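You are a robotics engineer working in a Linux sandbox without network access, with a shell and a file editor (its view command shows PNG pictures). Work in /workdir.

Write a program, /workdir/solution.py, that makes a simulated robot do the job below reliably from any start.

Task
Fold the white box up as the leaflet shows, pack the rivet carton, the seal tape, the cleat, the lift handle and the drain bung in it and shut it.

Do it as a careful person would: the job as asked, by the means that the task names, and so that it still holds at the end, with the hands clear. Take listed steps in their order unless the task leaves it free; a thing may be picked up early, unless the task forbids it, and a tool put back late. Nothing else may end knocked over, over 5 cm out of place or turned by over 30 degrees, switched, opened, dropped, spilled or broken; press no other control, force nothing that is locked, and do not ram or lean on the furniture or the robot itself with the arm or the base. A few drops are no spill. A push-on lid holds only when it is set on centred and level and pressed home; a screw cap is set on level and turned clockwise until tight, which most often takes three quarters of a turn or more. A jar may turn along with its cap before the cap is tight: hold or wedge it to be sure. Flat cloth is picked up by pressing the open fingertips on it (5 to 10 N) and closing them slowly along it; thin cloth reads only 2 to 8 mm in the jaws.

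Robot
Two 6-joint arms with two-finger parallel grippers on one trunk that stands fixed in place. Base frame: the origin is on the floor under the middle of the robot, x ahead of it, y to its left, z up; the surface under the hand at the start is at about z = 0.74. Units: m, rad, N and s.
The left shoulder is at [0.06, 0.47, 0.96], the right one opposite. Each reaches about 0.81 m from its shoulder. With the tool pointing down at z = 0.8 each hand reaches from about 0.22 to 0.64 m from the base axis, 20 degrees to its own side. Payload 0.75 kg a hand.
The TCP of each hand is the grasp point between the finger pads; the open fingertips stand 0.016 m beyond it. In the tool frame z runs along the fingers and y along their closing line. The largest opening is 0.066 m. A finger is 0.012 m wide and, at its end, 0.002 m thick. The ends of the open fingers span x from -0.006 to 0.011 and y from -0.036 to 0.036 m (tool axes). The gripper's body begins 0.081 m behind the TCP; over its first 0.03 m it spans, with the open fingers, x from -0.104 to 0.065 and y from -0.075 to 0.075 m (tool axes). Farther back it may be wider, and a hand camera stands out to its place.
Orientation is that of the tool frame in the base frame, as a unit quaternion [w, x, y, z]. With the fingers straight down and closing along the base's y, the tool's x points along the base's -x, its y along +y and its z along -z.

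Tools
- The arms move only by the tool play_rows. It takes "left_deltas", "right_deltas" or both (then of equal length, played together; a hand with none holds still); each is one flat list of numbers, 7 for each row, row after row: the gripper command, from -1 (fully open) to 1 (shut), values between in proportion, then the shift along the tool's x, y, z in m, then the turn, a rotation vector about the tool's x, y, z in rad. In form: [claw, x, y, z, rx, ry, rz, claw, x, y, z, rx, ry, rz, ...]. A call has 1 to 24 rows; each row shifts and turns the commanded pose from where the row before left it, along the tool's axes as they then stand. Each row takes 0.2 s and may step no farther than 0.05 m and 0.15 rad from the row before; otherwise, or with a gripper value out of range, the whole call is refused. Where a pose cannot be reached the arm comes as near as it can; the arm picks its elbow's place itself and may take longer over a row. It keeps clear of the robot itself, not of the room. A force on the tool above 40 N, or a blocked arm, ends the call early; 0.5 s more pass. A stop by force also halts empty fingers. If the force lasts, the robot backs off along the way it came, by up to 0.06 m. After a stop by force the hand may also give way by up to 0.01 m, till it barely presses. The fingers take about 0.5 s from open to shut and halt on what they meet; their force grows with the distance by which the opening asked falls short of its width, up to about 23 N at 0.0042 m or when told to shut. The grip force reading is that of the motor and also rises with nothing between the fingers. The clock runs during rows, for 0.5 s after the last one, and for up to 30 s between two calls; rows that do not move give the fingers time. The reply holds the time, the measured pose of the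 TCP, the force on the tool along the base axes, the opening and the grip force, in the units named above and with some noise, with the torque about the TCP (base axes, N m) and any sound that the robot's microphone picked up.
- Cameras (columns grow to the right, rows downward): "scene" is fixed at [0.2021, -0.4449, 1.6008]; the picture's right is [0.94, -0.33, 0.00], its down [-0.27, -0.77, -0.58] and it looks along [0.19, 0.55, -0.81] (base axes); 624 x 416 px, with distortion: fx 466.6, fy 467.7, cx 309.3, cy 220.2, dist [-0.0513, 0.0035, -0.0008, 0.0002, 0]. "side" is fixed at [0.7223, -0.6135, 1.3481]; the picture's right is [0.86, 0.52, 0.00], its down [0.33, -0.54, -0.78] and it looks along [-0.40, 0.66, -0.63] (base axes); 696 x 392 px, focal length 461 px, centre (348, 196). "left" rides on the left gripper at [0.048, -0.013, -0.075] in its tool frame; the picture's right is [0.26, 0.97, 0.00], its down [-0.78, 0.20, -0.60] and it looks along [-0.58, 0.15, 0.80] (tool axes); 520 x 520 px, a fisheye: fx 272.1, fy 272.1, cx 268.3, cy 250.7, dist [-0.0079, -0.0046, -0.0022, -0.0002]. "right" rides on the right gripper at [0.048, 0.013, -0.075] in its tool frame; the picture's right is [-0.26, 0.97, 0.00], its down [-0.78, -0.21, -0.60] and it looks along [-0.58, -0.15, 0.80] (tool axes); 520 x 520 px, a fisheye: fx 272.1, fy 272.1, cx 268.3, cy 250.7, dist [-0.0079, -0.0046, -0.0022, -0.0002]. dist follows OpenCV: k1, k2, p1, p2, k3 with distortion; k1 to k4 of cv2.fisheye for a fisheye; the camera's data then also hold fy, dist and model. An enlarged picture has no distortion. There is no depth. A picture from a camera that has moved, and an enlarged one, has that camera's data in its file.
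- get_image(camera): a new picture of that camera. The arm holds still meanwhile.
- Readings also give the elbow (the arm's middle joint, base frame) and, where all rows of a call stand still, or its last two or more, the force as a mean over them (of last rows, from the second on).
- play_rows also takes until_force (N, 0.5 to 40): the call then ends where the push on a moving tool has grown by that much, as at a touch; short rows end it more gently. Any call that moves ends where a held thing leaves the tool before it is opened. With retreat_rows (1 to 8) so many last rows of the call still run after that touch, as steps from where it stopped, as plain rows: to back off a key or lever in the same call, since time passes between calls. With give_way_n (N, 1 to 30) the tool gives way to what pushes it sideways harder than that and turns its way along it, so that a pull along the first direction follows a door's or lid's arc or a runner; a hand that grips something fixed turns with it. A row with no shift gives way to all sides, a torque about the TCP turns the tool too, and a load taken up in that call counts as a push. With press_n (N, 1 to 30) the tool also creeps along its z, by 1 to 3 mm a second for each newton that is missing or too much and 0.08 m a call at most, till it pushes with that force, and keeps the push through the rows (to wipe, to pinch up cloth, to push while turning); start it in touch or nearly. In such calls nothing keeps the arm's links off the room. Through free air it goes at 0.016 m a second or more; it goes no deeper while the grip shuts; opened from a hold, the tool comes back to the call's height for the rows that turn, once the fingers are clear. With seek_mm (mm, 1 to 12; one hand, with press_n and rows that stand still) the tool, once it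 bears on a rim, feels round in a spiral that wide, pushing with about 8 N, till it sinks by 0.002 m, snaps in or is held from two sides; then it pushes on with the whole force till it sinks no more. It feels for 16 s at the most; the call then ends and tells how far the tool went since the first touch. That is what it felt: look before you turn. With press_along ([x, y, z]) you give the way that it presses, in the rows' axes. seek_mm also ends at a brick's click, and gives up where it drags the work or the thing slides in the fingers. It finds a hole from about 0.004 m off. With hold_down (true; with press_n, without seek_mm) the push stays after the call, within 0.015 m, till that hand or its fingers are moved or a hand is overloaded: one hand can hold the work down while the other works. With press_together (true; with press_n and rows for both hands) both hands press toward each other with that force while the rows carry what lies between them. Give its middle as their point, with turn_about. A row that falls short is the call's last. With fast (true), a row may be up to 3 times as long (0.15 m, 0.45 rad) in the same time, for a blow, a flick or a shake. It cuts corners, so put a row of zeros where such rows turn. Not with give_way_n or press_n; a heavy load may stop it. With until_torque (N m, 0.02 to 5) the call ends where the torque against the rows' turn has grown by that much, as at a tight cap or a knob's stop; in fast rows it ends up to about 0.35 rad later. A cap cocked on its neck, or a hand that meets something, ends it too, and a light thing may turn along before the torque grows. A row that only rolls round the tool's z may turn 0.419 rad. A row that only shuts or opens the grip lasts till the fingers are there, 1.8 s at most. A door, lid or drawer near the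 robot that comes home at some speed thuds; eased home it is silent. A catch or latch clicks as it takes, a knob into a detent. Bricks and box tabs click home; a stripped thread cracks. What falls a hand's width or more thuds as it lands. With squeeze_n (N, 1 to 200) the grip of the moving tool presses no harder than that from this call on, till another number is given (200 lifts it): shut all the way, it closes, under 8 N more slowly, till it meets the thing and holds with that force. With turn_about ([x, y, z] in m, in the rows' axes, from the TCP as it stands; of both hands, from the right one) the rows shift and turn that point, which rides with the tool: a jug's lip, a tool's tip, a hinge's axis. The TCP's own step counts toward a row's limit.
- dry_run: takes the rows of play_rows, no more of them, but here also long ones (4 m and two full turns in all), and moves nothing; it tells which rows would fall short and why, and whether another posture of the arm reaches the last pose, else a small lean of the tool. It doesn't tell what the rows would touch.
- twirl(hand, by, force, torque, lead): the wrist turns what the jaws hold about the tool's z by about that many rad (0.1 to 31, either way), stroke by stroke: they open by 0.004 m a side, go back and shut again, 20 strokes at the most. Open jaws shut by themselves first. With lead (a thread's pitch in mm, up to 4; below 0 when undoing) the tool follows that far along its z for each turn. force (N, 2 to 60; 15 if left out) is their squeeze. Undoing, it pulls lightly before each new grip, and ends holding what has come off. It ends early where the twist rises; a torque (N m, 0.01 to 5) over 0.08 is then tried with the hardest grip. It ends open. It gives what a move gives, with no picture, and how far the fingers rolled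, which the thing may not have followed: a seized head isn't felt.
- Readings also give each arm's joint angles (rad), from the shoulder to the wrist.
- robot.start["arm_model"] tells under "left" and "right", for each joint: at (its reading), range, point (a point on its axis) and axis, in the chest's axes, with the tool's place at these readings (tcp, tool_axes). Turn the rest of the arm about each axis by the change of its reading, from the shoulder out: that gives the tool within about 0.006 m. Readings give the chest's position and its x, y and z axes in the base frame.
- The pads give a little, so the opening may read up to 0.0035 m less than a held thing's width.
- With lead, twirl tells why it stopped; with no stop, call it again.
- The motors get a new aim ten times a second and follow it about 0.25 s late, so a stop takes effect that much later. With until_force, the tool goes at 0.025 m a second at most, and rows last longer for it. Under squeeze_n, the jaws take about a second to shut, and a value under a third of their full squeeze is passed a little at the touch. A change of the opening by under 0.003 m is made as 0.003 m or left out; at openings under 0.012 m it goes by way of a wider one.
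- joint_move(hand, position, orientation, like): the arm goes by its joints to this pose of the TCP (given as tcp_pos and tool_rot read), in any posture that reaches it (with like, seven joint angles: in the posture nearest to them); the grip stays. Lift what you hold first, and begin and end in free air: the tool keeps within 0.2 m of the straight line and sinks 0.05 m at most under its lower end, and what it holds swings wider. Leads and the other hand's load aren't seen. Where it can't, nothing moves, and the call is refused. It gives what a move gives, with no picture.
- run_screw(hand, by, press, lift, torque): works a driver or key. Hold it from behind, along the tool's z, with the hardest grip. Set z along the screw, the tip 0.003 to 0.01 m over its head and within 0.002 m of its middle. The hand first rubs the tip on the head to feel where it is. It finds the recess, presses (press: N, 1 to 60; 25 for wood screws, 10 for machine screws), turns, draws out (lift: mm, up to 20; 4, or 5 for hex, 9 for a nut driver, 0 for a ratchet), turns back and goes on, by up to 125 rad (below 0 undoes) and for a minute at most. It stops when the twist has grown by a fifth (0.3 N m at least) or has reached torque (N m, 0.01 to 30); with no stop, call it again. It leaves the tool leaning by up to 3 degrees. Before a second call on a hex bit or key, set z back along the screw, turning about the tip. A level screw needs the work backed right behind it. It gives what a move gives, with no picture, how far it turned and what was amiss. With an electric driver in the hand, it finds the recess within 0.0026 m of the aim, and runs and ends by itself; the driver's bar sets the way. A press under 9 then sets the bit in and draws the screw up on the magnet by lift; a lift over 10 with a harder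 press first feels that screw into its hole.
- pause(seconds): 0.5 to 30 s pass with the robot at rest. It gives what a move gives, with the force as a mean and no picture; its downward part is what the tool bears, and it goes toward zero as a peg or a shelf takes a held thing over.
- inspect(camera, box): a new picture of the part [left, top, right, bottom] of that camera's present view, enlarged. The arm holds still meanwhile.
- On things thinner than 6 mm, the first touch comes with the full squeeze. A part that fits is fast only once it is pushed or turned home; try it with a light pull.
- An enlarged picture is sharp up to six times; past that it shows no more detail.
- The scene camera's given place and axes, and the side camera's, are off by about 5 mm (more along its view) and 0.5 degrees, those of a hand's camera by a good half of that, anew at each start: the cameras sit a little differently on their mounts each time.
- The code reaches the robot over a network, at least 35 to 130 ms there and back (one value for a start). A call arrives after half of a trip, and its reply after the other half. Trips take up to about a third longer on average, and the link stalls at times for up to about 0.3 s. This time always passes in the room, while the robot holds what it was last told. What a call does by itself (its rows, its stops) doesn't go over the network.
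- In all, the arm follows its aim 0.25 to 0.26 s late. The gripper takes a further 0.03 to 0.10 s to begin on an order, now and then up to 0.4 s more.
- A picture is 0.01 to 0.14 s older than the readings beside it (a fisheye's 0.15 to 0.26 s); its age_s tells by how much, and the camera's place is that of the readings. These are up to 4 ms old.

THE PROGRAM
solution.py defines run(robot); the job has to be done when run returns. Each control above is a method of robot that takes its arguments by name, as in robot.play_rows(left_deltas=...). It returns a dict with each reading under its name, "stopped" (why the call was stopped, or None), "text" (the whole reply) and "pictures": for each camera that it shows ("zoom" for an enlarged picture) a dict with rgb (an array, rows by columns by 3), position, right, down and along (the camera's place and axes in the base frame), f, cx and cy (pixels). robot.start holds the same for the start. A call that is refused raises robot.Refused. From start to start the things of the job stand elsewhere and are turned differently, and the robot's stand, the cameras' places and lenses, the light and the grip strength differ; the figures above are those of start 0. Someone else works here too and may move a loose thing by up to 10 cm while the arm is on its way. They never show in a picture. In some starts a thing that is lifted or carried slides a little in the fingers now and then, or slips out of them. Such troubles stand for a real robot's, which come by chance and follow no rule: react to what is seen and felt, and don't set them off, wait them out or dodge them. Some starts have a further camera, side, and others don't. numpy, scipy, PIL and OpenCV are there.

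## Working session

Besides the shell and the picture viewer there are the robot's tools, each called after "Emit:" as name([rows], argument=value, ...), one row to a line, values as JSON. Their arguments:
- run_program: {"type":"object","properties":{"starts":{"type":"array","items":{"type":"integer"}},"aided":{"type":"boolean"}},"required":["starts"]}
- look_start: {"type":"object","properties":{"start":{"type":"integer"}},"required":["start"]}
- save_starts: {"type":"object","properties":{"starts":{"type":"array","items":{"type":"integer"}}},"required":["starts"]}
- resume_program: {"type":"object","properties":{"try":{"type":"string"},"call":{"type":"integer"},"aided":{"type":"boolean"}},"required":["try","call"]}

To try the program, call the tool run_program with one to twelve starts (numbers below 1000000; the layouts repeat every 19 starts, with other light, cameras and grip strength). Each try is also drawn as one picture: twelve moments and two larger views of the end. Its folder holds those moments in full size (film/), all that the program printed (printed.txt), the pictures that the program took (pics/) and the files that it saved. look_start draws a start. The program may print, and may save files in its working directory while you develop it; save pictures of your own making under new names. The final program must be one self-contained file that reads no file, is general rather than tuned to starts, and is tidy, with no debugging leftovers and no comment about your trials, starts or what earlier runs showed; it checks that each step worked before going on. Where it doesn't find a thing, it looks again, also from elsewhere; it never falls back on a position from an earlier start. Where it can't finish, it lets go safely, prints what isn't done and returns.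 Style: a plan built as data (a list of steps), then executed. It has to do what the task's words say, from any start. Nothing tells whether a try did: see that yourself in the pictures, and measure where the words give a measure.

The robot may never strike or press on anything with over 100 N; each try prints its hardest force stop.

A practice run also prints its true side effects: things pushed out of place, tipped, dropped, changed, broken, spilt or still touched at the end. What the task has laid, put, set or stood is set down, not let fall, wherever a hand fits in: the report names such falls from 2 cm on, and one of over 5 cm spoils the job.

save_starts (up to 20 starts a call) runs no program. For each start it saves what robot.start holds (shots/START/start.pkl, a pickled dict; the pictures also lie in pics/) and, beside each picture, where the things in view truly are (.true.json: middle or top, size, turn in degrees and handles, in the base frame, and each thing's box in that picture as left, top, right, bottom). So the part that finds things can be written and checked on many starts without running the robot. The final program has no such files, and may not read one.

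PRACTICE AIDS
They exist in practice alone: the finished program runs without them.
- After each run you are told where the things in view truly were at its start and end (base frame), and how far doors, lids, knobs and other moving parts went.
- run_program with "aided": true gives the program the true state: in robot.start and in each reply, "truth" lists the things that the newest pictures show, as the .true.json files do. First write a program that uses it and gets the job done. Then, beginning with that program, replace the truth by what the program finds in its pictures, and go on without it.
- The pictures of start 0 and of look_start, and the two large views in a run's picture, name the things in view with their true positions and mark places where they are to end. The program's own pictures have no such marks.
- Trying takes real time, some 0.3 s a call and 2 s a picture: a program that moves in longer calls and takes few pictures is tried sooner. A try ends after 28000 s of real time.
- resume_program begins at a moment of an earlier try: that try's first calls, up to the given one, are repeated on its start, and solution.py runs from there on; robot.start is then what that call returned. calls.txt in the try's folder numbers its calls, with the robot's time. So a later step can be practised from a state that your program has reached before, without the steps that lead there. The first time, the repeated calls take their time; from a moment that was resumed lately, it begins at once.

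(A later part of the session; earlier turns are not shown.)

```bash
cd /workdir && cat > /tmp/e.py <<'E'
exec(open('/workdir/dev/ed.py').read())
ed('job','''for inward in (-61, -56, -51, -46):  # where the flap lands on the wall, it is pushed off inwards
            rig.move(speed=0.02, left=lid_push(box, 78, 90, 1), right=from_front(box, inward, 59))''','''for place in ((-61, 60), (-55, 64), (-50, 65), (-45, 66)):  # a flap that lands on the wall is pushed off inwards
            rig.move(speed=0.02, left=lid_push(box, 78, 90, 1), right=from_front(box, *place))''')
put('job','''
    def lock_front(self):
        """Press the wall's top till both tabs have clicked, and then press it level."""
        def press_ridge(u, force):
            self.press(**self.rig.roomiest({"left": ridge_press(self.box, u, tilt, force)} for tilt in (4, 12, 20)))
            show("ridge", "left"), peek(0, -60, 0.13)

        self.roll_front()
        self.park("right")
        for press in ((0, 9), (-55, 14), (50, 14), (0, 24)):
            if self.rig.clicks < 2:
                press_ridge(*press)
        require(self.rig.clicks >= 2, "the tabs did not click")
        press_ridge(0, 19)
        self.box.lock()
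        self.park("left")
''')
E
python3 /tmp/e.py; sed -n '/    def lock/,/    def /p' dev/vision.py; sed -n '/    def press/,/def hold(/p' dev/job.py; sed -n '/^def seek_place/,/^def seek_crease/p' dev/vision.py; cat > /tmp/l3.py <<'E'
exec(open('/workdir/dev/vt.py').read())
b,V,loose,es=watch_at('079_start28',601)
tb,seen=true_box(es,b); print(b.lid_angles,tb.lid_angles,loose, np.round(difference(tb.t,b.t)*1000))
m,s=locate(b,V,0.13,loose); print(b.lid_angles,m.sum(),s.sum(),np.round(difference(tb.t,b.t)*1000))
sheet([drawm(v,b) for v in V],480)
E
python3 /tmp/l3.py
```

```text
    def lock(self):
        """From now on the tray is rigid."""
        self.locked = {name: 90 for name in NAMES if name.endswith(("front", "far", "ear"))} | {"top": 83, "inner": 97}
        self.angles = self.copy(self.locked).angles

    @property
    def lid_angles(self):
    def press(self, **goals):
        for h, goal in goals.items():
            self.go(h, goal, 0.012)
            self.rig.settle(h, 0.002, tries=2)
        self.rig.move(speed=0.04, **goals)

    def hold(self, goal):
        def press_ridge(u, force):
            self.press(**self.rig.roomiest({"left": ridge_press(self.box, u, tilt, force)} for tilt in (4, 12, 20)))
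            show("ridge", "left"), peek(0, -60, 0.13)

        self.roll_front()
        self.park("right")
        for press in ((0, 9), (-55, 14), (50, 14), (0, 24)):
            if self.rig.clicks < 2:
                press_ridge(*press)
        require(self.rig.clicks >= 2, "the tabs did not click")
        press_ridge(0, 19)
        self.box.lock()
        self.park("left")

    def stand_lid(self):
        """Tip the tray so that the flap comes off the table, and lift the lid by it till the back wall's crease gives."""
        rig = self.rig

        def paths(box):
            flap = flap_turn(pitched(box, 19), [(0, 0, 0)])[0]
            return [{"right": [wall_grip(box), wall_grip(pitched(box, 22))], "left": [backed(flap, 0.04, 0.064), flap]},
                    {"right": wall_grip(box), "left": flap_turn(box, [(35, 0, 0), (60, 7, 0), (90, 14, 0)])}]

        if self.box["back"] < 28:
            self.make_room(paths, rising="back")
            self.hold_tray()
            flat, back = self.box, self.box["back"]
            rig.move(rest=1, right=[wall_grip(pitched(flat, a)).but(push=-3 * UP) for a in (7, 15, 22)])
            self.box = pitched(flat, 20)
            self.go("left", backed(flap_turn(self.box, [(back, 0, 0)])[0], 0.04, 0.064))
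            self.watch("left", loose={"back": (back - 12, back + 12)})
            self.take("left", flap_turn(self.box, [self.box.lid_angles])[0], 0.064)
            steps = [(pitched(self.box, 19 - 19 * k), (35 * k, 0, 0)) for k in (0.33, 0.66, 1)]
            rig.move(right=[wall_grip(box).but(push=-4 * UP) for box, _ in steps],
                     left=[flap_turn(box, [angles])[0] for box, angles in steps])
            self.box = pitched(self.box, 0)
            rig.move(rest=12, left=flap_turn(self.box, np.linspace((35, 0, 0), (90, 14, 0), 6)))
            rig.move(left=flap_turn(self.box, np.linspace((90, 14, 0), (45, 0, 0), 5)))
            self.box["back"] = 40
            self.let_go("left", 0.05)
            self.watch("left", loose={"back": (0, 80)})
        require(self.box["back"] > 26, "the lid does not stay off the table")

    def fold_wing(self, s):
        """Turn the wing in by its faces."""
        rig, name = self.rig, SIDES[s] + " wing"

        def path(box, count):
            return wing_turn(box, s, np.linspace(box[name], 138, count))

        if self.box[name] < 60:
            self.make_room(lambda box: [{"right": wall_grip(box), "left": [backed(path(box, 1)[0], 0.05, 0.05)] + path(box, 4)}])
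            self.hold_tray()
            self.go("left", backed(path(self.box, 1)[0], 0.05, 0.05))
            self.watch("left", loose={"back": (20, 65)})
            self.take("left", path(self.box, 1)[0], 0.05)
            rig.move(speed=0.07, rest=8, left=path(self.box, 9))
            rig.move(speed=0.07, left=wing_turn(self.box, s, (120, 105, 90, 78)))
            self.box[name] = 75
            self.let_go("left", 0.025, 0.06)
            self.watch("left", loose={"back": (20, 65), name: (0, 110)})
        require(self.box[name] > 55, "the wing does not stay up")

    def crease_wing(self, s):
        """Pinch the wing down on the lid, rolling the hand so that nothing has to slide; it springs back to square."""
        rig, name = self.rig, SIDES[s] + " wing"

        def path(box):
            return wing_pinch(box, s, ((74, 38), (95, 24), (116, 4), (132, -12), (143, -18), (165, 0)))

        self.fold_wing(s)
        if self.box[name] < 88:
            self.make_room(lambda box: [{"right": wall_grip(box), "left": [backed(path(box)[0], 0.105, OPEN)] + path(box)[::2]}])
            self.hold_tray()
            self.go("left", backed(path(self.box)[0], 0.105, OPEN))
            self.watch("left", loose={"back": (20, 65)})
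            rig.move(speed=0.07, left=path(self.box)[0].but(gap=OPEN))
            rig.settle("left", 0.002, tries=2)
            rig.move(speed=0.05, rest=14, left=path(self.box)[:1] * 2 + path(self.box))
            show(name, "left"), peek(0, 100, 0.16, w=80)
            rig.move(speed=0.07, left=wing_pinch(self.box, s, ((145, 8), (125, 17), (105, 25), (85, 32)), 8))
            self.box[name] = 93
            self.let_go("left", OPEN, 0.105)
            self.watch("left", loose={"back": (20, 65), name: (50, 110)})
        require(self.box[name] >= 88, "the wing does not stay square")

    def fold_flap(self):
        """Turn the flap up by its faces. It stays short of square: its spring is what holds the lid shut."""
        rig = self.rig

        def path(box, count):
            return flap_turn(box, np.linspace(box.lid_angles, (35, 0, 118), count))

        if self.box["flap"] < 55:
            self.make_room(lambda box: [{"right": wall_grip(box), "left": [backed(path(box, 1)[0], 0.04, 0.05)] + path(box, 4)}])
            self.hold_tray()
            self.go("left", backed(path(self.box, 1)[0], 0.04, 0.05))
            self.watch("left", loose={"back": (15, 65)})
            self.take("left", path(self.box, 1)[0], 0.05)
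            rig.move(rest=12, left=path(self.box, 9))
            rig.move(left=flap_turn(self.box, np.linspace((35, 0, 118), (42, 0, 66), 5)))
            self.box["flap"] = 66
            self.let_go("left", 0.03)
            self.watch("left", loose={"back": (10, 80), "flap": (0, 110)})
        self.leave_tray()
        require(self.box["flap"] > 50, "the flap does not stay up")

    # ------------------------------------------------------------ packing
    def ready_tray(self):
        """Bring the tray within the right hand's reach."""
        self.make_room(lambda box: [slot_reach(box, "right", thing) for thing in self.things.values()], self.loose_things())
        self.park()

    def seek_thing(self, thing, near=None):
        """Look for a thing where it should be, then all over the table; tells whether it was seen."""
        if near is not None and self.look_at(thing, near):
            return True
        views = []
        for h in HANDS:
            self.park()
            views += self.tour(h, OVER_TABLE[h])
        self.note_things(Overhead(views))
        return thing.t is not None and self.look_at(thing, thing.t[:3, 3])

    def look_at(self, thing, near):
        (hand, goal), = self.rig.roomiest({h: look_down(h, near, tilt)} for tilt in (0, 20, 40) for h in HANDS[::-1]).items()
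        self.go_alone(hand, goal)
        return self.sight(thing, hand, near)

    def sight(self, thing, hand, near):
        score, t = thing.find(Overhead([self.rig.look(hand)]), near, 0.12)
        thing.t = t if score > thing.sure else None
        note_thing(thing, score, t)
        return score > thing.sure

    def pack(self, name):
        rig, thing = self.rig, self.things[name]
        for _ in range(8):
            require(thing.t is not None or self.seek_thing(thing), f"the {name} was not found")
            rig.ground.mark(self.loose_things())
            self.make_room(lambda box: [rig.roomiest(slot_reach(box, h, thing) for h in HANDS)], [thing])
            rig.ground.mark(self.loose_things(but=thing))
            planned, (hand, grip, place) = thing.t, Packer(rig, self.box, thing).plan()
            print("   plan", hand, grip, in_tray(self.box, place))
            hover = backed(grasp(thing, planned, *grip), 0.05, OPEN).but(UP * 0.04)
            self.go_alone(hand, hover)
            if not self.sight(thing, hand, planned[:3, 3]):
                require(self.seek_thing(thing, planned[:3, 3]), f"the {name} was not found")
                self.go_alone(hand, hover)
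            if thing.align(planned):
                self.shift(thing, hand, grip, place)
                if in_tray(self.box, thing.t):
                    del self.things[name]
                    return
        raise Trouble(f"the {name} could not be held")

    def shift(self, thing, hand, grip, place):
        """Take a thing and set it down at a place; if it is lost on the way, see where it went."""
        rig, width, squeeze = self.rig, thing.width(grip[0]), thing.squeeze
        take, drop = grasp(thing, thing.t, *grip), grasp(thing, place, *grip[:2]).but(gap=0)

        def held():
            return bool(0.4 * width < rig.gap(hand) < width + 0.012)

        rig.move(**{hand: take.but(UP * 0.028)})
        rig.settle(hand, 0.0015, tries=2)
        rig.move(speed=0.05, **{hand: take})
        show("take", hand)
        require(rig.miss(hand)[2] > -0.007, "the fingers met something")
        rig.move(rest=7, squeeze=squeeze, **{hand: take.but(gap=0)})
        self.taken_at[hand], rig.lost_at = take, take.p
        show("shut", hand)
        for path in ([take.but(UP * CARRY, gap=0)], rig.way(hand, take.but(UP * CARRY), drop.but(UP * CARRY))):
            if held():
                rig.move(speed=0.12, squeeze=squeeze, **{hand: path})
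        if held() and in_tray(self.box, place):
            slot = inv(self.box.t) @ place
            self.watch(hand, shift=0.035)
            place = self.box.t @ slot
            drop = grasp(thing, place, *grip[:2]).but(gap=0)
            rig.move(squeeze=squeeze, **{hand: drop.but(UP * CARRY)})
        if held():
            rig.settle(hand, 0.0015, tries=2, squeeze=squeeze)
            rig.move(speed=0.05, squeeze=squeeze, **{hand: drop})
        show("drop", hand)
        arrived = held()
        del self.taken_at[hand]
        here = rig.here(hand).but(gap=min(rig.gap(hand) + 0.007, OPEN))
        rig.move(**{hand: [here] * 4 + [here.but(UP * (drop.p[2] + CARRY - here.p[2]))]})
        thing.t, thing.fell = place, thing.fell or not arrived
        if not arrived and not self.seek_thing(thing, rig.lost_at):
            require(in_tray(self.box, pose(rig.lost_at, DOWN), 0.03), f"the {thing.name} was lost")
            thing.t = self.box.t

    # ------------------------------------------------------------ shutting
    def shut_box(self):
        if self.box["back"] + self.box["lid"] < 170:
            self.shut_lid()
            self.park("right")
            self.watch("left", shift=0.025, loose=dict.fromkeys(("back", "lid"), (0, 95)))
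        require(self.box["back"] + self.box["lid"] >= 170, "the lid does not stay shut")

    def shut_lid(self):
        """Raise the back wall, fold the lid down with the wings inside, tuck the flap in and press the lid home."""
        rig = self.rig

        def lid_angle():
            _, v, z = self.local("left")
            return np.degrees(np.arctan2(76.5 - v, z - 50.6)) + 1.5

        rig.ground.mark(self.loose_things())
        self.make_room(lambda box: [{"left": lid_raise(box)[::3], "right": from_front(box, -100, 40)},
                                    {"left": [lid_push(box, a, 90) for a in (60, 84)],
                                     "right": [flap_push(box, 60, 66, 10), from_front(box, -62, 62)]}])
        self.go("right", from_front(self.box, -100, 40).but(gap=0.05), 0.08)
        self.go("left", lid_raise(self.box)[0])
        self.watch(*HANDS, loose={"back": (15, 70)})
        box = self.box
        rig.move(right=[from_front(box, *place) for place in ((-100, 100), (-100, 40), (-80, 40))])
        self.box = box.copy({"back": 50, "lid": 38})
        rig.move(speed=0.08, left=lid_raise(box))
        rig.move(speed=0.04, left=[lid_push(box, *step) for step in np.linspace((max(box["lid"], 30), 60), (60, 90), 4)])
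        show(f"lid {lid_angle():.0f}"), peek(r=0, cams=["right"])
        require(lid_angle() > 53, "the wings did not go in")
        rig.move(right=[from_front(box, -105, z) for z in (50, 115)])
        lid = lid_angle()
        rig.move(right=flap_push(box, lid, box["flap"], 10))
        rig.settle("right", 0.002, tries=2)
        show(f"ready {lid:.0f}"), peek(r=0, cams=["right"])
        rig.move(speed=0.04, right=[flap_push(box, lid, a) for a in (box["flap"], 82, 98)])
        show("tuck"), peek(r=0, cams=["right"])
        rig.move(speed=0.03, left=lid_push(box, 70, 90, 1), right=from_front(box, -63, 69))
        show("entry"), peek(r=0, cams=["right"])
        for place in ((-61, 60), (-55, 64), (-50, 65), (-45, 66)):  # a flap that lands on the wall is pushed off inwards
            rig.move(speed=0.02, left=lid_push(box, 78, 90, 1), right=from_front(box, *place))
            show(f"over {lid_angle():.1f}"), peek(r=0, cams=["right"])
            if lid_angle() > 76:
                break
        require(lid_angle() > 76, "the flap does not clear the wall")
        rig.move(speed=0.03, left=lid_push(box, 84, 90, 5), right=from_front(box, -74, 62))
        show(f"in {lid_angle():.0f}"), peek(r=0, cams=["right"])
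        require(lid_angle() > 80, "the flap did not go in")
        rig.move(right=[from_front(box, -110, 75), from_front(box, -150, 120).but(gap=0.06)])
        rig.move(speed=0.04, rest=10, left=lid_push(box, 90, 90, 16))
        show("down", "left"), peek(r=0, cams=["right"])
        self.box = box.copy({"back": 88, "lid": 92, "flap": 88})
        self.lift("left", by=0.14)
        rig.wait(3)

    # ------------------------------------------------------------ when a step has failed
    def stand_back(self):
        """Set down what is held, let go and take the hands away."""
        rig = self.rig
        for h in HANDS:
            with contextlib.suppress(Trouble):
                if h in self.taken_at:
                    back = self.taken_at.pop(h).but(gap=0)
                    above = rig.goal[h].but(UP * max(back.p[2] + CARRY - rig.goal[h].p[2], 0))
                    rig.move(squeeze=7, **{h: [above] + rig.way(h, above, back.but(UP * CARRY)) + [back]})
            with contextlib.suppress(Trouble):
                if np.linalg.norm(rig.goal[h].p - PARK[h].p) > 0.01:
                    self.let_go(h, min(rig.gap(h) + 0.016, OPEN), 0.06)
        if self.box:
            self.box = pitched(self.box, 0)
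            self.park()


FRONT, LID = ["front", "top", "inner"], ["back", "lid", "flap"]
# Each step: what it is, how it is done and with what, and the creases that it may have moved if it fails.
PLAN = [
    ("find the blank and the things", Job.survey, (), []),
    *[(f"fold the {SIDES[s]} side up", Job.fold_side, (s,), [SIDES[s], ear_name(s, -1), ear_name(s, 1)]) for s in (1, -1)],
    *[(f"fold the {ear_name(*ear)} in", Job.fold_ear, ear, [ear_name(*ear)]) for ear in ((-1, 1), (1, 1), (1, -1), (-1, -1))],
    ("raise the front wall", Job.raise_front, (), ["front"]),
    ("roll the inner wall over", Job.roll_front, (), FRONT),
    ("press the tabs home", Job.lock_front, (), FRONT),
    ("lift the lid off the table", Job.stand_lid, (), ["back"]),
    *[(f"{verb} the {SIDES[s]} wing", step, (s,), ["back", SIDES[s] + " wing"])
      for s in (1, -1) for verb, step in (("fold", Job.fold_wing), ("crease", Job.crease_wing))],
    ("fold the flap", Job.fold_flap, (), LID),
    ("bring the tray near the things", Job.ready_tray, (), []),
    *[(f"pack the {entry[0]}", Job.pack, entry[:1], []) for entry in THINGS],
    ("shut the lid", Job.shut_box, (), LID),
    ("take the hands away", Job.park, (), []),
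]
def seek_place(box, views, shift, turn, pick=slice(None)):
    """Move the box on the table, by up to shift and turn, to where its rims are best seen."""
    cell = max(shift / 14, 0.003)
    offsets = table_grid((0, 0), round(shift / cell) * cell, cell, 0).reshape(-1, 1, 3)
    rims, centre, best = [v.rims(box, pick) for v in views], box.t[:3, 3], (-1, None)
    for a in np.linspace(-turn, turn, 1 + 2 * int(turn * 0.15 / cell + 0.5)):
        score = sum(v.support((p[free][::2] - centre) @ rz(a).T + centre + offsets, n[free][::2], 1.5 * cell).sum(1)
                    for v, (p, _, n, free) in zip(views, rims))
        score = (score + 1) * (1 - 0.1 * (offsets[:, 0] ** 2).sum(1) / shift ** 2 - 0.1 * (a / turn) ** 2)
        best = max(best, (score.max(), np.r_[offsets[score.argmax(), 0], 0, 0, a]), key=first)
    box.t = nudged(box.t, best[1])


def seek_crease(box, views, name, low, high):
[np.float64(50.0), np.float64(38.0), np.float64(69.83306834577238)] [np.float64(50.0), np.float64(40.8), np.float64(66.1)] {'back': (-4, 100), 'lid': (-4, 100), 'flap': (-4, 100)} [10. -6. -0.  0. -0. 13.]
[np.float64(48.00000000021047), np.float64(42.00000000013723), np.float64(68.18785189855265)] 284 564 [ 6.  0. -0. -0. -0. -2.]
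```

View /workdir/pics/a.png

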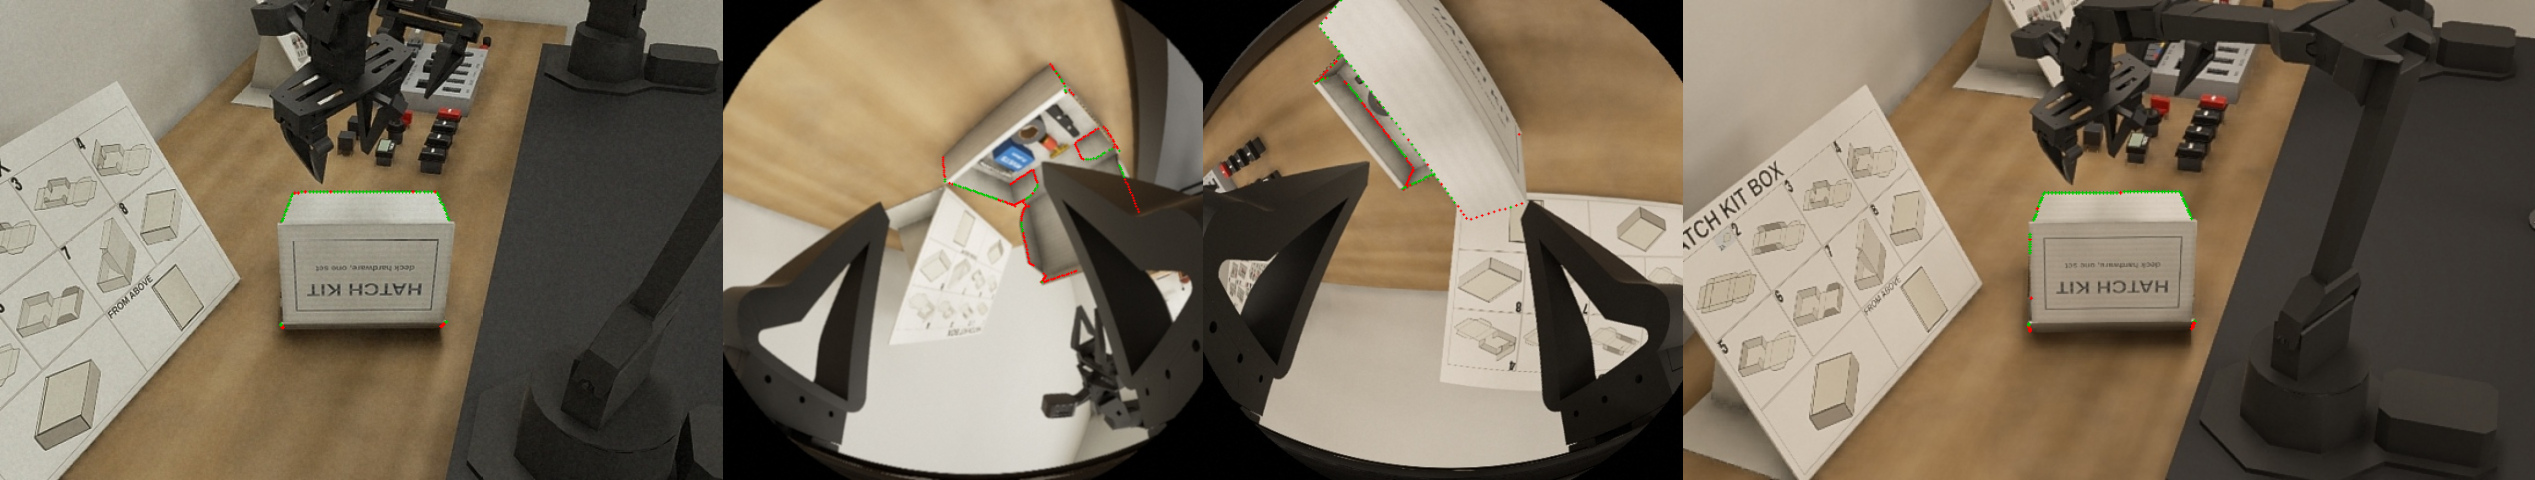

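```bash
cd /workdir && cat > /tmp/e.py <<'E'
exec(open('/workdir/dev/ed.py').read())
ed('vision','''    best = max(((back, back + lid) for back in range(24, 89, 8) for lid in range(0, 97, 4)), key=score)
''','''    most = box["back"] + box["lid"] + 30  # it may have sprung open, but it never shuts by itself
    best = max(((back, back + lid) for back in range(24, 89, 8) for lid in range(0, 97, 4) if back + lid < most), key=score)
''','{"top": 83, "inner": 97}','{"top": 87, "inner": 93}')
E
python3 /tmp/e.py; cat > dev/f.sh <<'E'
# f.sh FILE NAME... : print functions
python3 - "$@" <<'P'
import re,sys
s=open(f'/workdir/dev/{sys.argv[1]}.py').read()
for fn in sys.argv[2:]:
    ind=re.search(rf'^( *)(def|class) {fn}\b',s,re.M).group(1)
    print(re.search(rf'^{ind}(def|class) {fn}\b.*?(?=\n+ {{0,{len(ind)}}}[^ \n]|\n*\Z)',s,re.S|re.M).group())
P
E
W=150 bash dev/p.sh 079_start49 441 | head -24; cat dev/packing.py; grep -A8 "^THINGS" dev/things.py; grep -E "place" runs/079_start49/out.txt | cut -c1-150
```

```text
== 441 pack the rivet carton
plan right (45, 40, 0) False
thing 443 seal tape 0.97 off[-2 -3]-78 tilt 0
447 take | r [263. -72.2 17.2] e[3.7 -0.3 10.7] F[-5.3 -4.9 2.2] g65.8
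TROUBLE 447 pack the seal tape - the fingers met something ['pack', 'shift']
pic 448 off[-2 -4]-0
seen 458 536/1202 off[-2 -3]-0
plan right (45, 40, 0) False
thing 462 seal tape 0.97 off[-2 -3]-51 tilt 0
466 take | r [262.4 -70.4 15.6] e[3. 1.3 9.1] F[-5.8 -3.2 2.9] g65.8
TROUBLE 466 pack the seal tape - the fingers met something ['pack', 'shift']
pic 467 off[-2 -3]-0
seen 477 545/1194 off[-2 -4]-0
plan right (45, 40, 0) False
thing 481 seal tape 0.97 off[-2 -3]-81 tilt 0
485 take | r [263.1 -70.5 16.4] e[3.5 1.3 9.9] F[-5. -5. 2.3] g65.8
TROUBLE 485 pack the seal tape - the fingers met something ['pack', 'shift']
pic 486 off[-2 -4]-0
seen 496 534/1195 off[-2 -4]-0
plan right (45, 40, 0) False
thing 500 seal tape 0.97 off[-2 -3]-67 tilt 0
504 take | r [264.3 -71.5 16.3] e[4.9 0.3 9.8] F[-4.8 -3. 2.7] g65.8
TROUBLE 504 pack the seal tape - the fingers met something ['pack', 'shift']
pic 505 off[-2 -4]-0


# ---------------------------------------------------------------- planning how a thing gets into the box
class Packer:
    """Finds a hand, a grip and a place to set a thing down: in the box, or first at a handier spot on the table."""

    def __init__(self, rig, box, thing):
        self.rig, self.box, self.thing, self.balls = rig, box, thing, box_balls(box, 0.015)
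        self.ways = [(hand, grip) for grip in thing.grips() for hand in HANDS[::-1]]
        self.into_box = {}
        for hand, grip in self.ways:
            if grip[2] == 0 and thing.width(grip[0]) == thing.grip[2]:
                room, slot = max(((self.room(hand, grip, t), t) for t in slots(box, thing, grip[0])), key=first)
                if room > 0:
                    self.into_box[hand, grip] = slot

    def room(self, hand, grip, t):
        """The spare room of a hand at the thing, if that lay at t, and on its way up from there."""
        rig, goal = self.rig, grasp(self.thing, t, *grip)
        room = min(joint_room(rig.joints_for(hand, g)) for g in (goal, goal.but(UP * CARRY)))
        if room < -0.004:
            return room - 1
        q = rig.joints_for(hand, goal)
        if in_tray(self.box, t):
            gap = goal.gap - 0.01
            return min(rig.room(**{hand: goal}), tray_room(self.box, rig.cal.tool(hand, q), gap, body(hand, q, gap)))
        return min(room, rig.room(**{hand: goal}), apart(body(hand, q, goal.gap), self.balls) - 0.012)

    def takes(self, ways, t):
        """These ways to take the thing at t with their room, the best first."""
        return sorted(((min(self.room(*way, t), 0.003), way) for way in ways), key=first, reverse=True)

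    def spots(self):
        """Free places on the table, the nearest first."""
        spots = table_grid((0.45, -0.05), 0.2, 0.025, TABLE).reshape(-1, 3)
        for p in sorted(spots, key=lambda p: np.linalg.norm(p - self.thing.t[:3, 3])):
            ball = np.array([[*p, self.thing.size[0] / 2 + 0.012]])
            if p[0] > 0.29 and min(self.rig.ground.room(ball), apart(ball, self.balls)) > 0 and not in_tray(self.box, pose(p, DOWN)):
                yield from (pose(p, rz(yaw)) for yaw in np.radians(np.arange(0, 360, 30)))

    def plan(self):
        direct = self.takes(self.into_box, self.thing.t)[:1]
        takes = self.takes(self.ways, self.thing.t)
        if not direct or direct[0][0] < min(takes[0][0] - 0.004, 0):
            takes = [way for room, way in takes[:6] if room > max(takes[0][0] - 0.002, -0.02)]
            for t in self.spots() if takes else ():
                way = next(((hand, grip) for hand, grip in takes if self.room(hand, grip[:2], t) > 0), None)
                if way and any(self.room(*onward, t) > 0.005 for onward in self.into_box):
                    return *way, t
        require(direct and direct[0][0] > -0.02, f"no hand can get at the {self.thing.name}")
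        return *direct[0][1], self.into_box[direct[0][1]]
THINGS = [
    ("rivet carton", (56, 38, 20), [("blue", 11, 0, 60, 41), ("cool", 11, -15, 30, 41), ("cool", 11, 15, 30, 41)],
     (0, 12, 38), (29, 0), 7),
    ("seal tape", (50, 50, 19), [(*part, way) for part in (("grey", 14, 19, 12), ("core", 19, 0, 18))
                                 for way in ((1, 0), (0, 1), (-1, 0), (0, -1))], (0, 12, 50), (-24, -23), 12),
    ("cleat", (86, 18, 19), [("dark", 14, x, 28, 12) for x in (-29, 0, 29)], (0, 15, 12), (-63, 0), 20),
    ("lift handle", (94, 22, 22), [("steel", 18, -18, 36, 7), ("steel", 18, 18, 36, 7),
                                   ("steel", 2, -40, 13, 21), ("steel", 2, 40, 13, 21)], (0, 18, 8), (67, 0), 20),
    ("drain bung", (54, 38, 20), [("red", 10, -14, 24, 20), ("brass", 9, 23, 7, 36), ("brass", 9, 10, 20, 5)],
    place -118 > 0 [375. 260. -25.] ['12 left joints@0', '3 right joints@0']
    place -40 > 1 [375. 260. -25.] ['12 left joints@0', '3 right joints@0']
    place -5 > 2 [375. 260. -25.] ['12 left joints@0', '3 right joints@0']
    place -27 > 4 [425. 227.  -9.] ['5 left deck@0', '5 right joints@0']
    place 1 > 5 [429. 222. -11.] ['5 left joints@2', '6 right joints@0']
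    place -21 > 5 [415. 239.  -6.] ['7 left joints@0']
    place -11 > 5 [415. 201.  -9.] ['12 right joints@0', '6 right joints@2']
    place -120 > 4 [395. 107.  11.] ['5 right joints@4', '6 right joints@1']
    place -10 > 6 [410. 100.   6.] ['6 left joints@0']
    place -66 > -10 [395.  67. -13.] ['8 right joints@0', '16 right joints@0', '8 right things@0', '3 right joints@0', '4 right joints@0']
    place -9 > -7 [394.  67. -14.] ['8 right joints@0', '16 right joints@0', '8 right things@0', '3 right joints@0', '5 right joints@0']
```

```bash
cd /workdir && cat runs/07*/out.txt | grep " take " | sed -E 's/\[ +/[/g; s/ +/ /g; s/ \]/]/g' | python3 -c "
import sys,re
R=[]
for l in sys.stdin:
    v=[list(map(float,x.split())) for x in re.findall(r'\[([^]]*)\]',l)]
    R.append((v[1][2],v[2][2],round((v[1][0]**2+v[1][1]**2)**.5,1)))
print(len(R),sorted(R)[-24:])"; grep -B1 -A6 "place -66" runs/079_start49/out.txt | sed -E 's/ +/ /g' | cut -c1-150; bash dev/f.sh job best_place make_room slide drag
```

```text
== snap 401 fold the flap t=694.2
 place -66 > -10 [395. 67. -13.] ['8 right joints@0', '16 right joints@0', '8 right things@0', '3 right joints@0', '4 right joints@0']
 seen 411 418/775 off[-1 -3]-0 fbe=86(90)
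 place -9 > -7 [394. 67. -14.] ['8 right joints@0', '16 right joints@0', '8 right things@0', '3 right joints@0', '5 right joints@0']
== snap 412 bring the tray near the things t=717.9
 plan left (180, 32, 0) False
 thing 414 rivet carton 0.31 off[-1 -1]0 tilt 0
 ?? call 416 (-4, 'left joints', 0) pack>shift
    def best_place(self, paths, things, rising, wanted=0.006):
        """The place for the box, near where it lies, that leaves most room."""
        rig, now = self.rig, np.array([*self.box.t[:2, 3], self.box.yaw])
        states = [self.box] + [self.box.copy({rising: angle}) for angle in (20, 40) if rising]
        shape = np.unique(np.vstack([box_balls(box.put(0, 0, 0), 0.015) for box in states]), axis=0)

        def merit(p, least):
            cost, balls = 0.012 * np.linalg.norm((p - now) * [1, 1, 0.15]), shape.copy()
            balls[:, :2] = shape[:, :2] @ rz(p[2])[:2, :2].T + p[:2]
            room = wanted if p is now else min(wanted, rig.ground.room(balls) - 0.003, off_deck(balls) - 0.003)
            if rising:
                room = min(room, off_deck(balls) - 0.009)
            for thing in things:
                room = min(room, 0.2 * (cdist(balls[:, :2], thing.t[None, :2, 3]).min() - 0.06))
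            for path in paths(self.box.put(*p)) if room - cost > least else ():
                room = min(room, rig.room(**path)) if room - cost > least else room
            return room - cost

        stay = merit(now, -1)
        best = stay + 0.002, now
        if stay < 0.001:
            grid = list(itertools.product(np.arange(0.30, 0.47, 0.03), np.arange(0.06, 0.31, 0.04), (-0.4, -0.2, 0, 0.2)))
            steps = np.array(list(itertools.product((-1, 0, 1), repeat=3))) * [0.01, 0.014, 0.07]
            for k in range(3):
                for p in best[1] + steps / k if k else np.array(grid):
                    best = max(best, (merit(p, best[0]), p), key=first)
            note_place(stay, best, paths)
        return self.box.put(*best[1])
    def make_room(self, paths, things=(), rising=None):
        """Bring the box to where there is room for the hands' paths, for taking these things and for a rising panel."""
        for attempt in range(7):
            step = difference(self.best_place(paths, things, rising).t, self.box.t)
            length = np.linalg.norm(step * [1, 1, 1, 0, 0, 0.15])
            if length < 0.008:
                return
            way = [self.box.put(*(self.box.t[:2, 3] + k * step[:2]), self.box.yaw + k * step[5]) for k in np.linspace(0, 1, 6)]
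            sides = [s for s in SIDES if self.box[SIDES[s]] > 75]
            self.leave_tray()
            self.drag(way, sides) if sides else self.slide(way, length, 5 + 1.5 * attempt)
    def slide(self, way, length, force):
        """Slide the flat blank with both hands pressing on it, as far as they have room; it follows them only in part."""
        rig = self.rig
        for count in (6, 4, 3):
            pads = {h: rig.roomiest({h: [pad(box, h, u, v, tilt, skew) for box in way[:count]]} for v in vs for skew in (0, -20, 20)
                                    for tilt in (20, 32, 44) for u in (0, -60, 70))[h]
                    for h, vs in zip(HANDS, ((150, 40), (-155, -100)))}
            if rig.room(**pads) > -0.002:
                break
        self.press(**{h: pads[h][0] for h in HANDS})
        drag = {h: force * unit(pads[h][-1].p - pads[h][0].p) for h in HANDS}
        rig.move(speed=0.14, **{h: [g.but(0.08 * (g.p - pads[h][0].p), push=g.push + drag[h]) for g in pads[h][1:]] for h in HANDS})
        self.box = way[count // 2]
        self.lift(*HANDS, by=0.08)
        self.watch(*HANDS, shift=0.025 + 0.55 * length)
    def drag(self, way, sides):
        """Move the box by one of its upright sides."""
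        self.park("right")
        path = self.rig.roomiest({"left": [side_grip(box, s, tilt) for box in way]} for tilt in (0, 20) for s in sides)["left"]
        self.go("left", backed(path[0], 0.05, 0.034))
        self.take("left", path[0], 0.034)
        self.rig.move(left=[g.but(UP * 0.001) for g in path])
        self.box = way[-1]
        self.let_go("left", 0.034, 0.09)
        self.watch("left", shift=0.025)Traceback (most recent call last):
  File "<string>", line 6, in <module>
    R.append((v[1][2],v[2][2],round((v[1][0]**2+v[1][1]**2)**.5,1)))
              ~^^^
IndexError: list index out of range
```

```bash
cd /workdir && cat runs/07*/out.txt | grep " take |" | python3 -c "
import sys,re
R=[]
for l in sys.stdin:
    v=[list(map(float,x.split())) for x in re.findall(r'\[([^]]*)\]',l)]
    R.append((v[1][2],v[2][2],round((v[1][0]**2+v[1][1]**2)**.5,1)))
print(len(R),sorted(R)[-24:])"; grep -B4 "bring the tray" runs/07[469]*/out.txt | grep place | sed -E 's/ +/ /g; s/runs.//; s/.out.txt//' | cut -c1-60; bash dev/f.sh body Ground
```

```text
103 [(2.2, 1.0, 2.0), (2.2, 1.3, 3.5), (2.2, 1.7, 1.8), (2.3, 2.0, 1.2), (2.3, 2.3, 2.4), (2.4, 2.0, 0.6), (2.5, 1.6, 2.8), (2.5, 3.7, 1.5), (2.6, 1.4, 3.2), (2.8, 1.4, 0.3), (3.0, 1.8, 1.5), (3.0, 2.1, 1.5), (3.4, 1.4, 2.4), (3.7, 2.0, 1.7), (4.1, 2.4, 0.8), (4.5, 2.2, 2.7), (4.6, 1.4, 0.6), (5.3, 1.1, 2.4), (5.7, 1.7, 1.8), (9.1, 2.9, 3.3), (9.8, 2.7, 2.9), (9.8, 2.7, 4.9), (9.9, 2.3, 3.7), (10.7, 2.2, 3.7)]
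074_start1- place -13 > 2 [345. 81. -6.] ['6 right joints@0'
074_start10- place -6 > 4 [330. 81. 0.] ['9 right joints@0',
074_start2- place -12 > 5 [350. 74. -9.] ['9 right joints@0'
074_start3- place -51 > 4 [330. 81. -2.] ['8 right joints@0'
074_start7- place -48 > 2 [325. 60. 9.] ['9 right joints@0',
076_start148- place -20 > 1 [345. 100. -9.] ['4 right joints
076_start148- place 0 > 2 [346. 100. -9.] ['4 right joints@0
076_start206- place -37 > 5 [345. 74. -9.] ['9 right joints@
076_start23- place -43 > -2 [345. 107. -9.] ['2 right joints
076_start23- place -1 > 1 [346. 108. -9.] ['2 right joints@0
076_start44- place -50 > 5 [370. 60. -7.] ['10 right joints@
076_start65- place -46 > 5 [355. 74. -9.] ['9 right joints@0
079_start132- place -64 > -2 [335. 107. -6.] ['5 right joint
079_start132- place -1 > 1 [336. 108. -6.] ['5 right joints@
079_start2- place -60 > 5 [355. 74. -11.] ['10 right joints@
079_start28- place -23 > -11 [320. 114. 4.] ['1 right joints
079_start28- place -11 > -9 [319. 116. 4.] ['1 right joints@
079_start49- place -66 > -10 [395. 67. -13.] ['8 right joint
079_start49- place -9 > -7 [394. 67. -14.] ['8 right joints@
079_start70- place -41 > 5 [330. 60. 4.] ['12 right joints@0
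079_start90- place -27 > 1 [350. 100. -11.] ['7 right joints
class Ground:
    """How high things stand on the table, cell by cell."""
    CENTRE, HALF, CELL = np.array([0.45, 0.05]), 0.7, 0.005

    def __init__(self):
        self.fixed = np.zeros(self.grid.shape[:2], np.float32)
        self.height, self.free = self.fixed, self.fixed + 1

    @property
    def grid(self):
        return table_grid(self.CENTRE, self.HALF, self.CELL, TABLE)

    def under(self, thing, margin):
        return (np.abs((self.grid - thing.t[:3, 3]) @ thing.t[:3, :3]) < thing.size / 2 + margin).all(-1)

    def survey(self, overhead, box, things):
        """Note what else stands on the table. What is wide counts as rising away from the robot, like a leaflet's stand."""
        grid = self.grid
        flat = ((grid - box.t[:3, 3]) @ box.t[:3, :2]).reshape(-1, 2)
        blank = np.any([in_polygon(flat, poly) for poly in OUTLINES], 0).reshape(grid.shape[:2])
        free = (overhead.share("wood", grid, 1.0) > 0.45) | ndimage.binary_dilation(blank, iterations=4)
        x, y = grid[0, :, 0], grid[:, 0, 1]
        off_table = np.cumsum((y > box.t[1, 3]) & (free[:, (x > 0.26) & (x < 0.44)].mean(1) < 0.6)) > 0
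        free |= ndimage.binary_dilation(off_table, iterations=3)[:, None] | (x < 0.25)
        for thing in things:
            free |= self.under(thing, 0.01)
        wide = ndimage.binary_opening(~free, np.ones((13, 13)))
        self.fixed = np.where(wide, np.minimum(1.4 * self.CELL * np.cumsum(wide, 1), 0.27),
                              0.038 * ndimage.binary_opening(~free & ~wide, np.ones((3, 3)))).astype(np.float32)
        self.mark(things)

    def mark(self, things):
        height = np.max([self.fixed] + [np.float32(thing.size[2]) * self.under(thing, 0) for thing in things], 0)
        outside, nearest = ndimage.distance_transform_edt(height == 0, return_indices=True)
        self.free = np.float32(self.CELL * np.where(height == 0, outside - 0.5, 0.5 - ndimage.distance_transform_edt(height)))
        self.height = height[tuple(nearest)]

    def room(self, balls):
        cells = (balls[:, :2] - self.CENTRE + self.HALF) / self.CELL
        beside, above = sample(self.free, cells, 1.0), balls[:, 2] - TABLE - sample(self.height, cells)
        return (np.maximum(beside, 0.6 * above) - balls[:, 3]).min()
```

```bash
cd /workdir && cat > /tmp/e.py <<'E'
exec(open('/workdir/dev/ed.py').read())
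ed('job','''def best_place(self, paths, things, rising, wanted=0.006):''','''def best_place(self, paths, things, rising, needed, wanted=0.006):''',
'''            room = wanted if p is now else min(wanted, rig.ground.room(balls) - 0.003, off_deck(balls) - 0.003)
''','''            clear = min(rig.ground.room(balls), off_deck(balls))
            room = wanted if p is now else min(wanted, clear - 0.003, 5 * clear)
''','best = stay + 0.002, now','best = max(stay + 0.002, needed), now',
'def make_room(self, paths, things=(), rising=None):','def make_room(self, paths, things=(), rising=None, needed=-1):',
'self.best_place(paths, things, rising)','self.best_place(paths, things, rising, needed)',
'''        """Bring the tray within the right hand's reach."""
        self.make_room(lambda box: [slot_reach(box, "right", thing) for thing in self.things.values()], self.loose_things())
''','''        """Bring the tray within the right hand's reach, if there is room for it."""
        self.make_room(lambda box: [slot_reach(box, "right", thing) for thing in self.things.values()],
                       self.loose_things(), needed=-0.004)
''','''        rig.move(**{hand: take.but(UP * 0.028)})
        rig.settle(hand, 0.0015, tries=2)
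        rig.move(speed=0.05, **{hand: take})
''','''        def lower(goal):
            rig.settle(hand, 0.0015, tries=2, squeeze=squeeze)
            rig.move(speed=0.05, squeeze=squeeze, **{hand: goal})
            for _ in range(2):
                if rig.miss(hand)[2] < -0.003 and rig.reply[hand + "_ft_force"][2] < 6:
                    rig.settle(hand, axes=UP, tries=1, squeeze=squeeze)

        rig.move(**{hand: take.but(UP * 0.028)})
        lower(take)
''','''            rig.settle(hand, 0.0015, tries=2, squeeze=squeeze)
            rig.move(speed=0.05, squeeze=squeeze, **{hand: drop})
''','''            lower(drop)
''')
ed('all','99, 1','99, 5')
E
python3 /tmp/e.py; python3 dev/mk.py all; bash dev/f.sh job go park let_go lift; bash dev/f.sh rig guard; W=150 bash dev/dryall.sh | tail -22
```

```text
    def go(self, hand, goal, above=0.0):
        """Travel to a place in free air; the other hand gives way if it is idle."""
        rig, other = self.rig, self.rig.goal[OTHER[hand]]
        if other.gap > 0.02 and not other.push.any() and rig.rooms(**rig.goal | {hand: goal})["the other arm"] < 0.02:
            rig.travel(OTHER[hand], PARK[OTHER[hand]], box_balls(self.box))
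        rig.travel(hand, goal.but(UP * above, push=(0, 0, 0)), box_balls(self.box))
    def park(self, *hands):
        for h in hands or HANDS:
            if np.linalg.norm(self.rig.goal[h].p - PARK[h].p) > 0.01:
                self.go(h, PARK[h])
    def let_go(self, hand, gap, back=0.04):
        here = self.rig.here(hand).but(gap=gap)
        self.rig.move(rest=1, **{hand: [here, here, here, backed(here, back)]})
    def lift(self, *hands, by=0.05):
        self.rig.move(rest=1, **{h: [self.rig.here(h), self.rig.here(h).but(UP * by)] for h in hands})
    def guard(self, stations):
        """Refuse a move that would lead into the table, the deck or the other arm."""
        now = self.rooms(**self.goal)
        for station in stations[::-2]:
            for kind, room in self.rooms(**self.goal | station).items():
                if room < min(TOUCHING.get(kind.split()[-1], -1), now[kind] - 0.002):
                    raise Trouble(f"no room ({kind})")
0 1 1 2 5 7 8 13 16 r r> r r r r cpu 24
1 2 5 7 8 16 r r r r> r r cpu 22
2 1 1 1 2 4 5 7 8 13 16 r r r> r r r cpu 29
3 1 2 5 7 8 13 16 [-7 L deck ready_tray>drag>let_go] r> r r r r r cpu 23
4 1 1 1 2 5 7 8 10 13 16:-45>-1@335,100,-4['6 R joints@0', '16 R joints@0', '1 R deck@0', '0 R joints@0', '4 R joints@0'] [-4 L deck ready_tray>drag>l
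5 1 1 2 4 5 7 8 13 16 [-7 L deck ready_tray>drag>let_go] r r r r r cpu 21
6 1 1 1 2 5 7 8 13 16 r r r r r cpu 19
7 1 1 2 5 7 8 13 16 [-7 L deck ready_tray>drag>let_go] r r r> r r r cpu 26
8 1 1 1 2 5 7 8 13 16 r r r> r r r cpu 25
9 1 1 1 1 1 2:-43>-5@390,260,2['-2 L deck@0', '-4 R joints@0'] 2:-4>-2@390,260,2['-2 L deck@0', '-4 R joints@0'] 2:-4>-2@390,260,2['-4 R joints@0'] [-
10 1 1 2 5 7 8 16 [-7 L deck ready_tray>drag>let_go] r> r r r l r cpu 24
11 1 1 2 5 7 8 16:-65>-4@405,100,9['-37 R joints@0', '5 R joints@0', '8 R joints@0', '-65 R joints@0', '-24 R joints@0'] 17 l [-3 L joints pack>shift>
12 1 1 2 5 7 8 13 16 r r r l r cpu 17
13 1 1 2 4 5 7 8 16 r r r> r r r cpu 23
14 1 2 6 8 10 16 16 l> l 18 r 19 r> l r> l r 22 [-7 L deck shut_box>shut_lid>drag>take] [-6 L deck shut_box>shut_lid>drag>let_go] cpu 22
15 1 1 2 5 7 8 16 r r r> r r l cpu 23
16 1 1 1 2 4 5 7 8 13 16 r> r r r r> r r cpu 35
17 1 2 5 7 8 10 13 16 r r r r r cpu 19
18 1 2 5 7 8 10 13 16:-12>-1@335,107,-6['5 R joints@0', '15 R joints@0', '0 R deck@0', '0 R joints@0', '2 R joints@0'] [-5 L deck ready_tray>drag>let_
```

```bash
cd /workdir && W=230 bash dev/p.sh 079_start112 332 | head -24; grep -n "TOUCHING =\|^PARK\|^CARRY\|^OVER_TABLE" -A1 dev/*.py | grep -v "_old\|e[0-9]*.py" | cut -c1-200; bash dev/f.sh rig rooms room; bash dev/f.sh body off_deck
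```

```text
pic 332 off[-11 -2]-2 tilt 7
TROUBLE 332 roll the inner wall over - the double wall did not shut ['roll_front']
pic 333 off[-11 -2]-2 tilt 7
!! call 334 ["right hand out of reach, approached as far as the arm can: row 5 (row 5: the arm would meet the robot's body; short by 0.017 m and 0.0 rad)"] None
!! call 335 ["right hand out of reach, approached as far as the arm can: row 1 (row 1: the arm would meet the robot's body; short by 0.032 m and 0.0 rad)"] None
TROUBLE 335 roll the inner wall over - a hand could not reach ['stand_back', 'park', 'go']
pic 336 off[-40 11]-1 tilt 1 front=47 inner=78 top=42
?? call 337 (-20, 'right deck', 0) stand_back>let_go
!! call 337 ["right hand out of reach, approached as far as the arm can: row 1 (row 1: the arm would meet the robot's body; short by 0.027 m and 0.0 rad)"] None
TROUBLE 337 roll the inner wall over - a hand could not reach ['stand_back', 'park', 'go']
pic 338 off[-40 10]-1 tilt 1
== 338 end
dev/body.py:101:TOUCHING = {"arm": -0.014, "deck": -0.010, "table": -0.002}
dev/body.py-102-
--
dev/job.py:4:PARK = {"left": Goal([0.26, 0.42, 1.05], DOWN, OPEN), "right": Goal([0.27, -0.40, 1.03], DOWN, OPEN)}
dev/job.py-5-# Where the hands look from: place, lean, its heading, the camera's side. First round the blank, then over the table.
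--
dev/job.py:11:OVER_TABLE = {
dev/job.py-12-    "left": [((0.46, 0.08, 0.17), 10, -45, 140)],
--
--
dev/moves.py:5:CARRY = 0.085
dev/moves.py-6-
    def rooms(self, **goals):
        arms = {h: (self.joints_for(h, g), OPEN if g.gap is None else g.gap) for h, g in goals.items()}
        out = rooms(self.ground, arms)
        for h, goal in goals.items():
            if out[h + " joints"] < -0.015:
                out[h + " joints"] -= np.linalg.norm((self.cal.tool(h, arms[h][0]) @ TIP)[:3, 3] - goal.p)
        return out
    def room(self, **paths):
        """The least spare room while the hands go through these goals together."""
        paths = {h: p if isinstance(p, list) else [p] for h, p in paths.items()}
        for h, path in paths.items():
            if np.abs(np.diff([self.joints_for(h, g) for g in path], axis=0)).max(initial=0) > 3:
                return -0.05
        return min(min(self.rooms(**{h: p[min(k, len(p) - 1)] for h, p in paths.items()}).values())
                   for k in range(max(map(len, paths.values()))))
def off_deck(balls):
    d = np.column_stack([balls[:, 0] - DECK_FRONT, np.maximum(DECK_BOTTOM - balls[:, 2], balls[:, 2] - DECK_TOP)])
    return (np.linalg.norm(np.maximum(d, 0), axis=1) + np.minimum(d.max(1), 0) - balls[:, 3]).min()
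```

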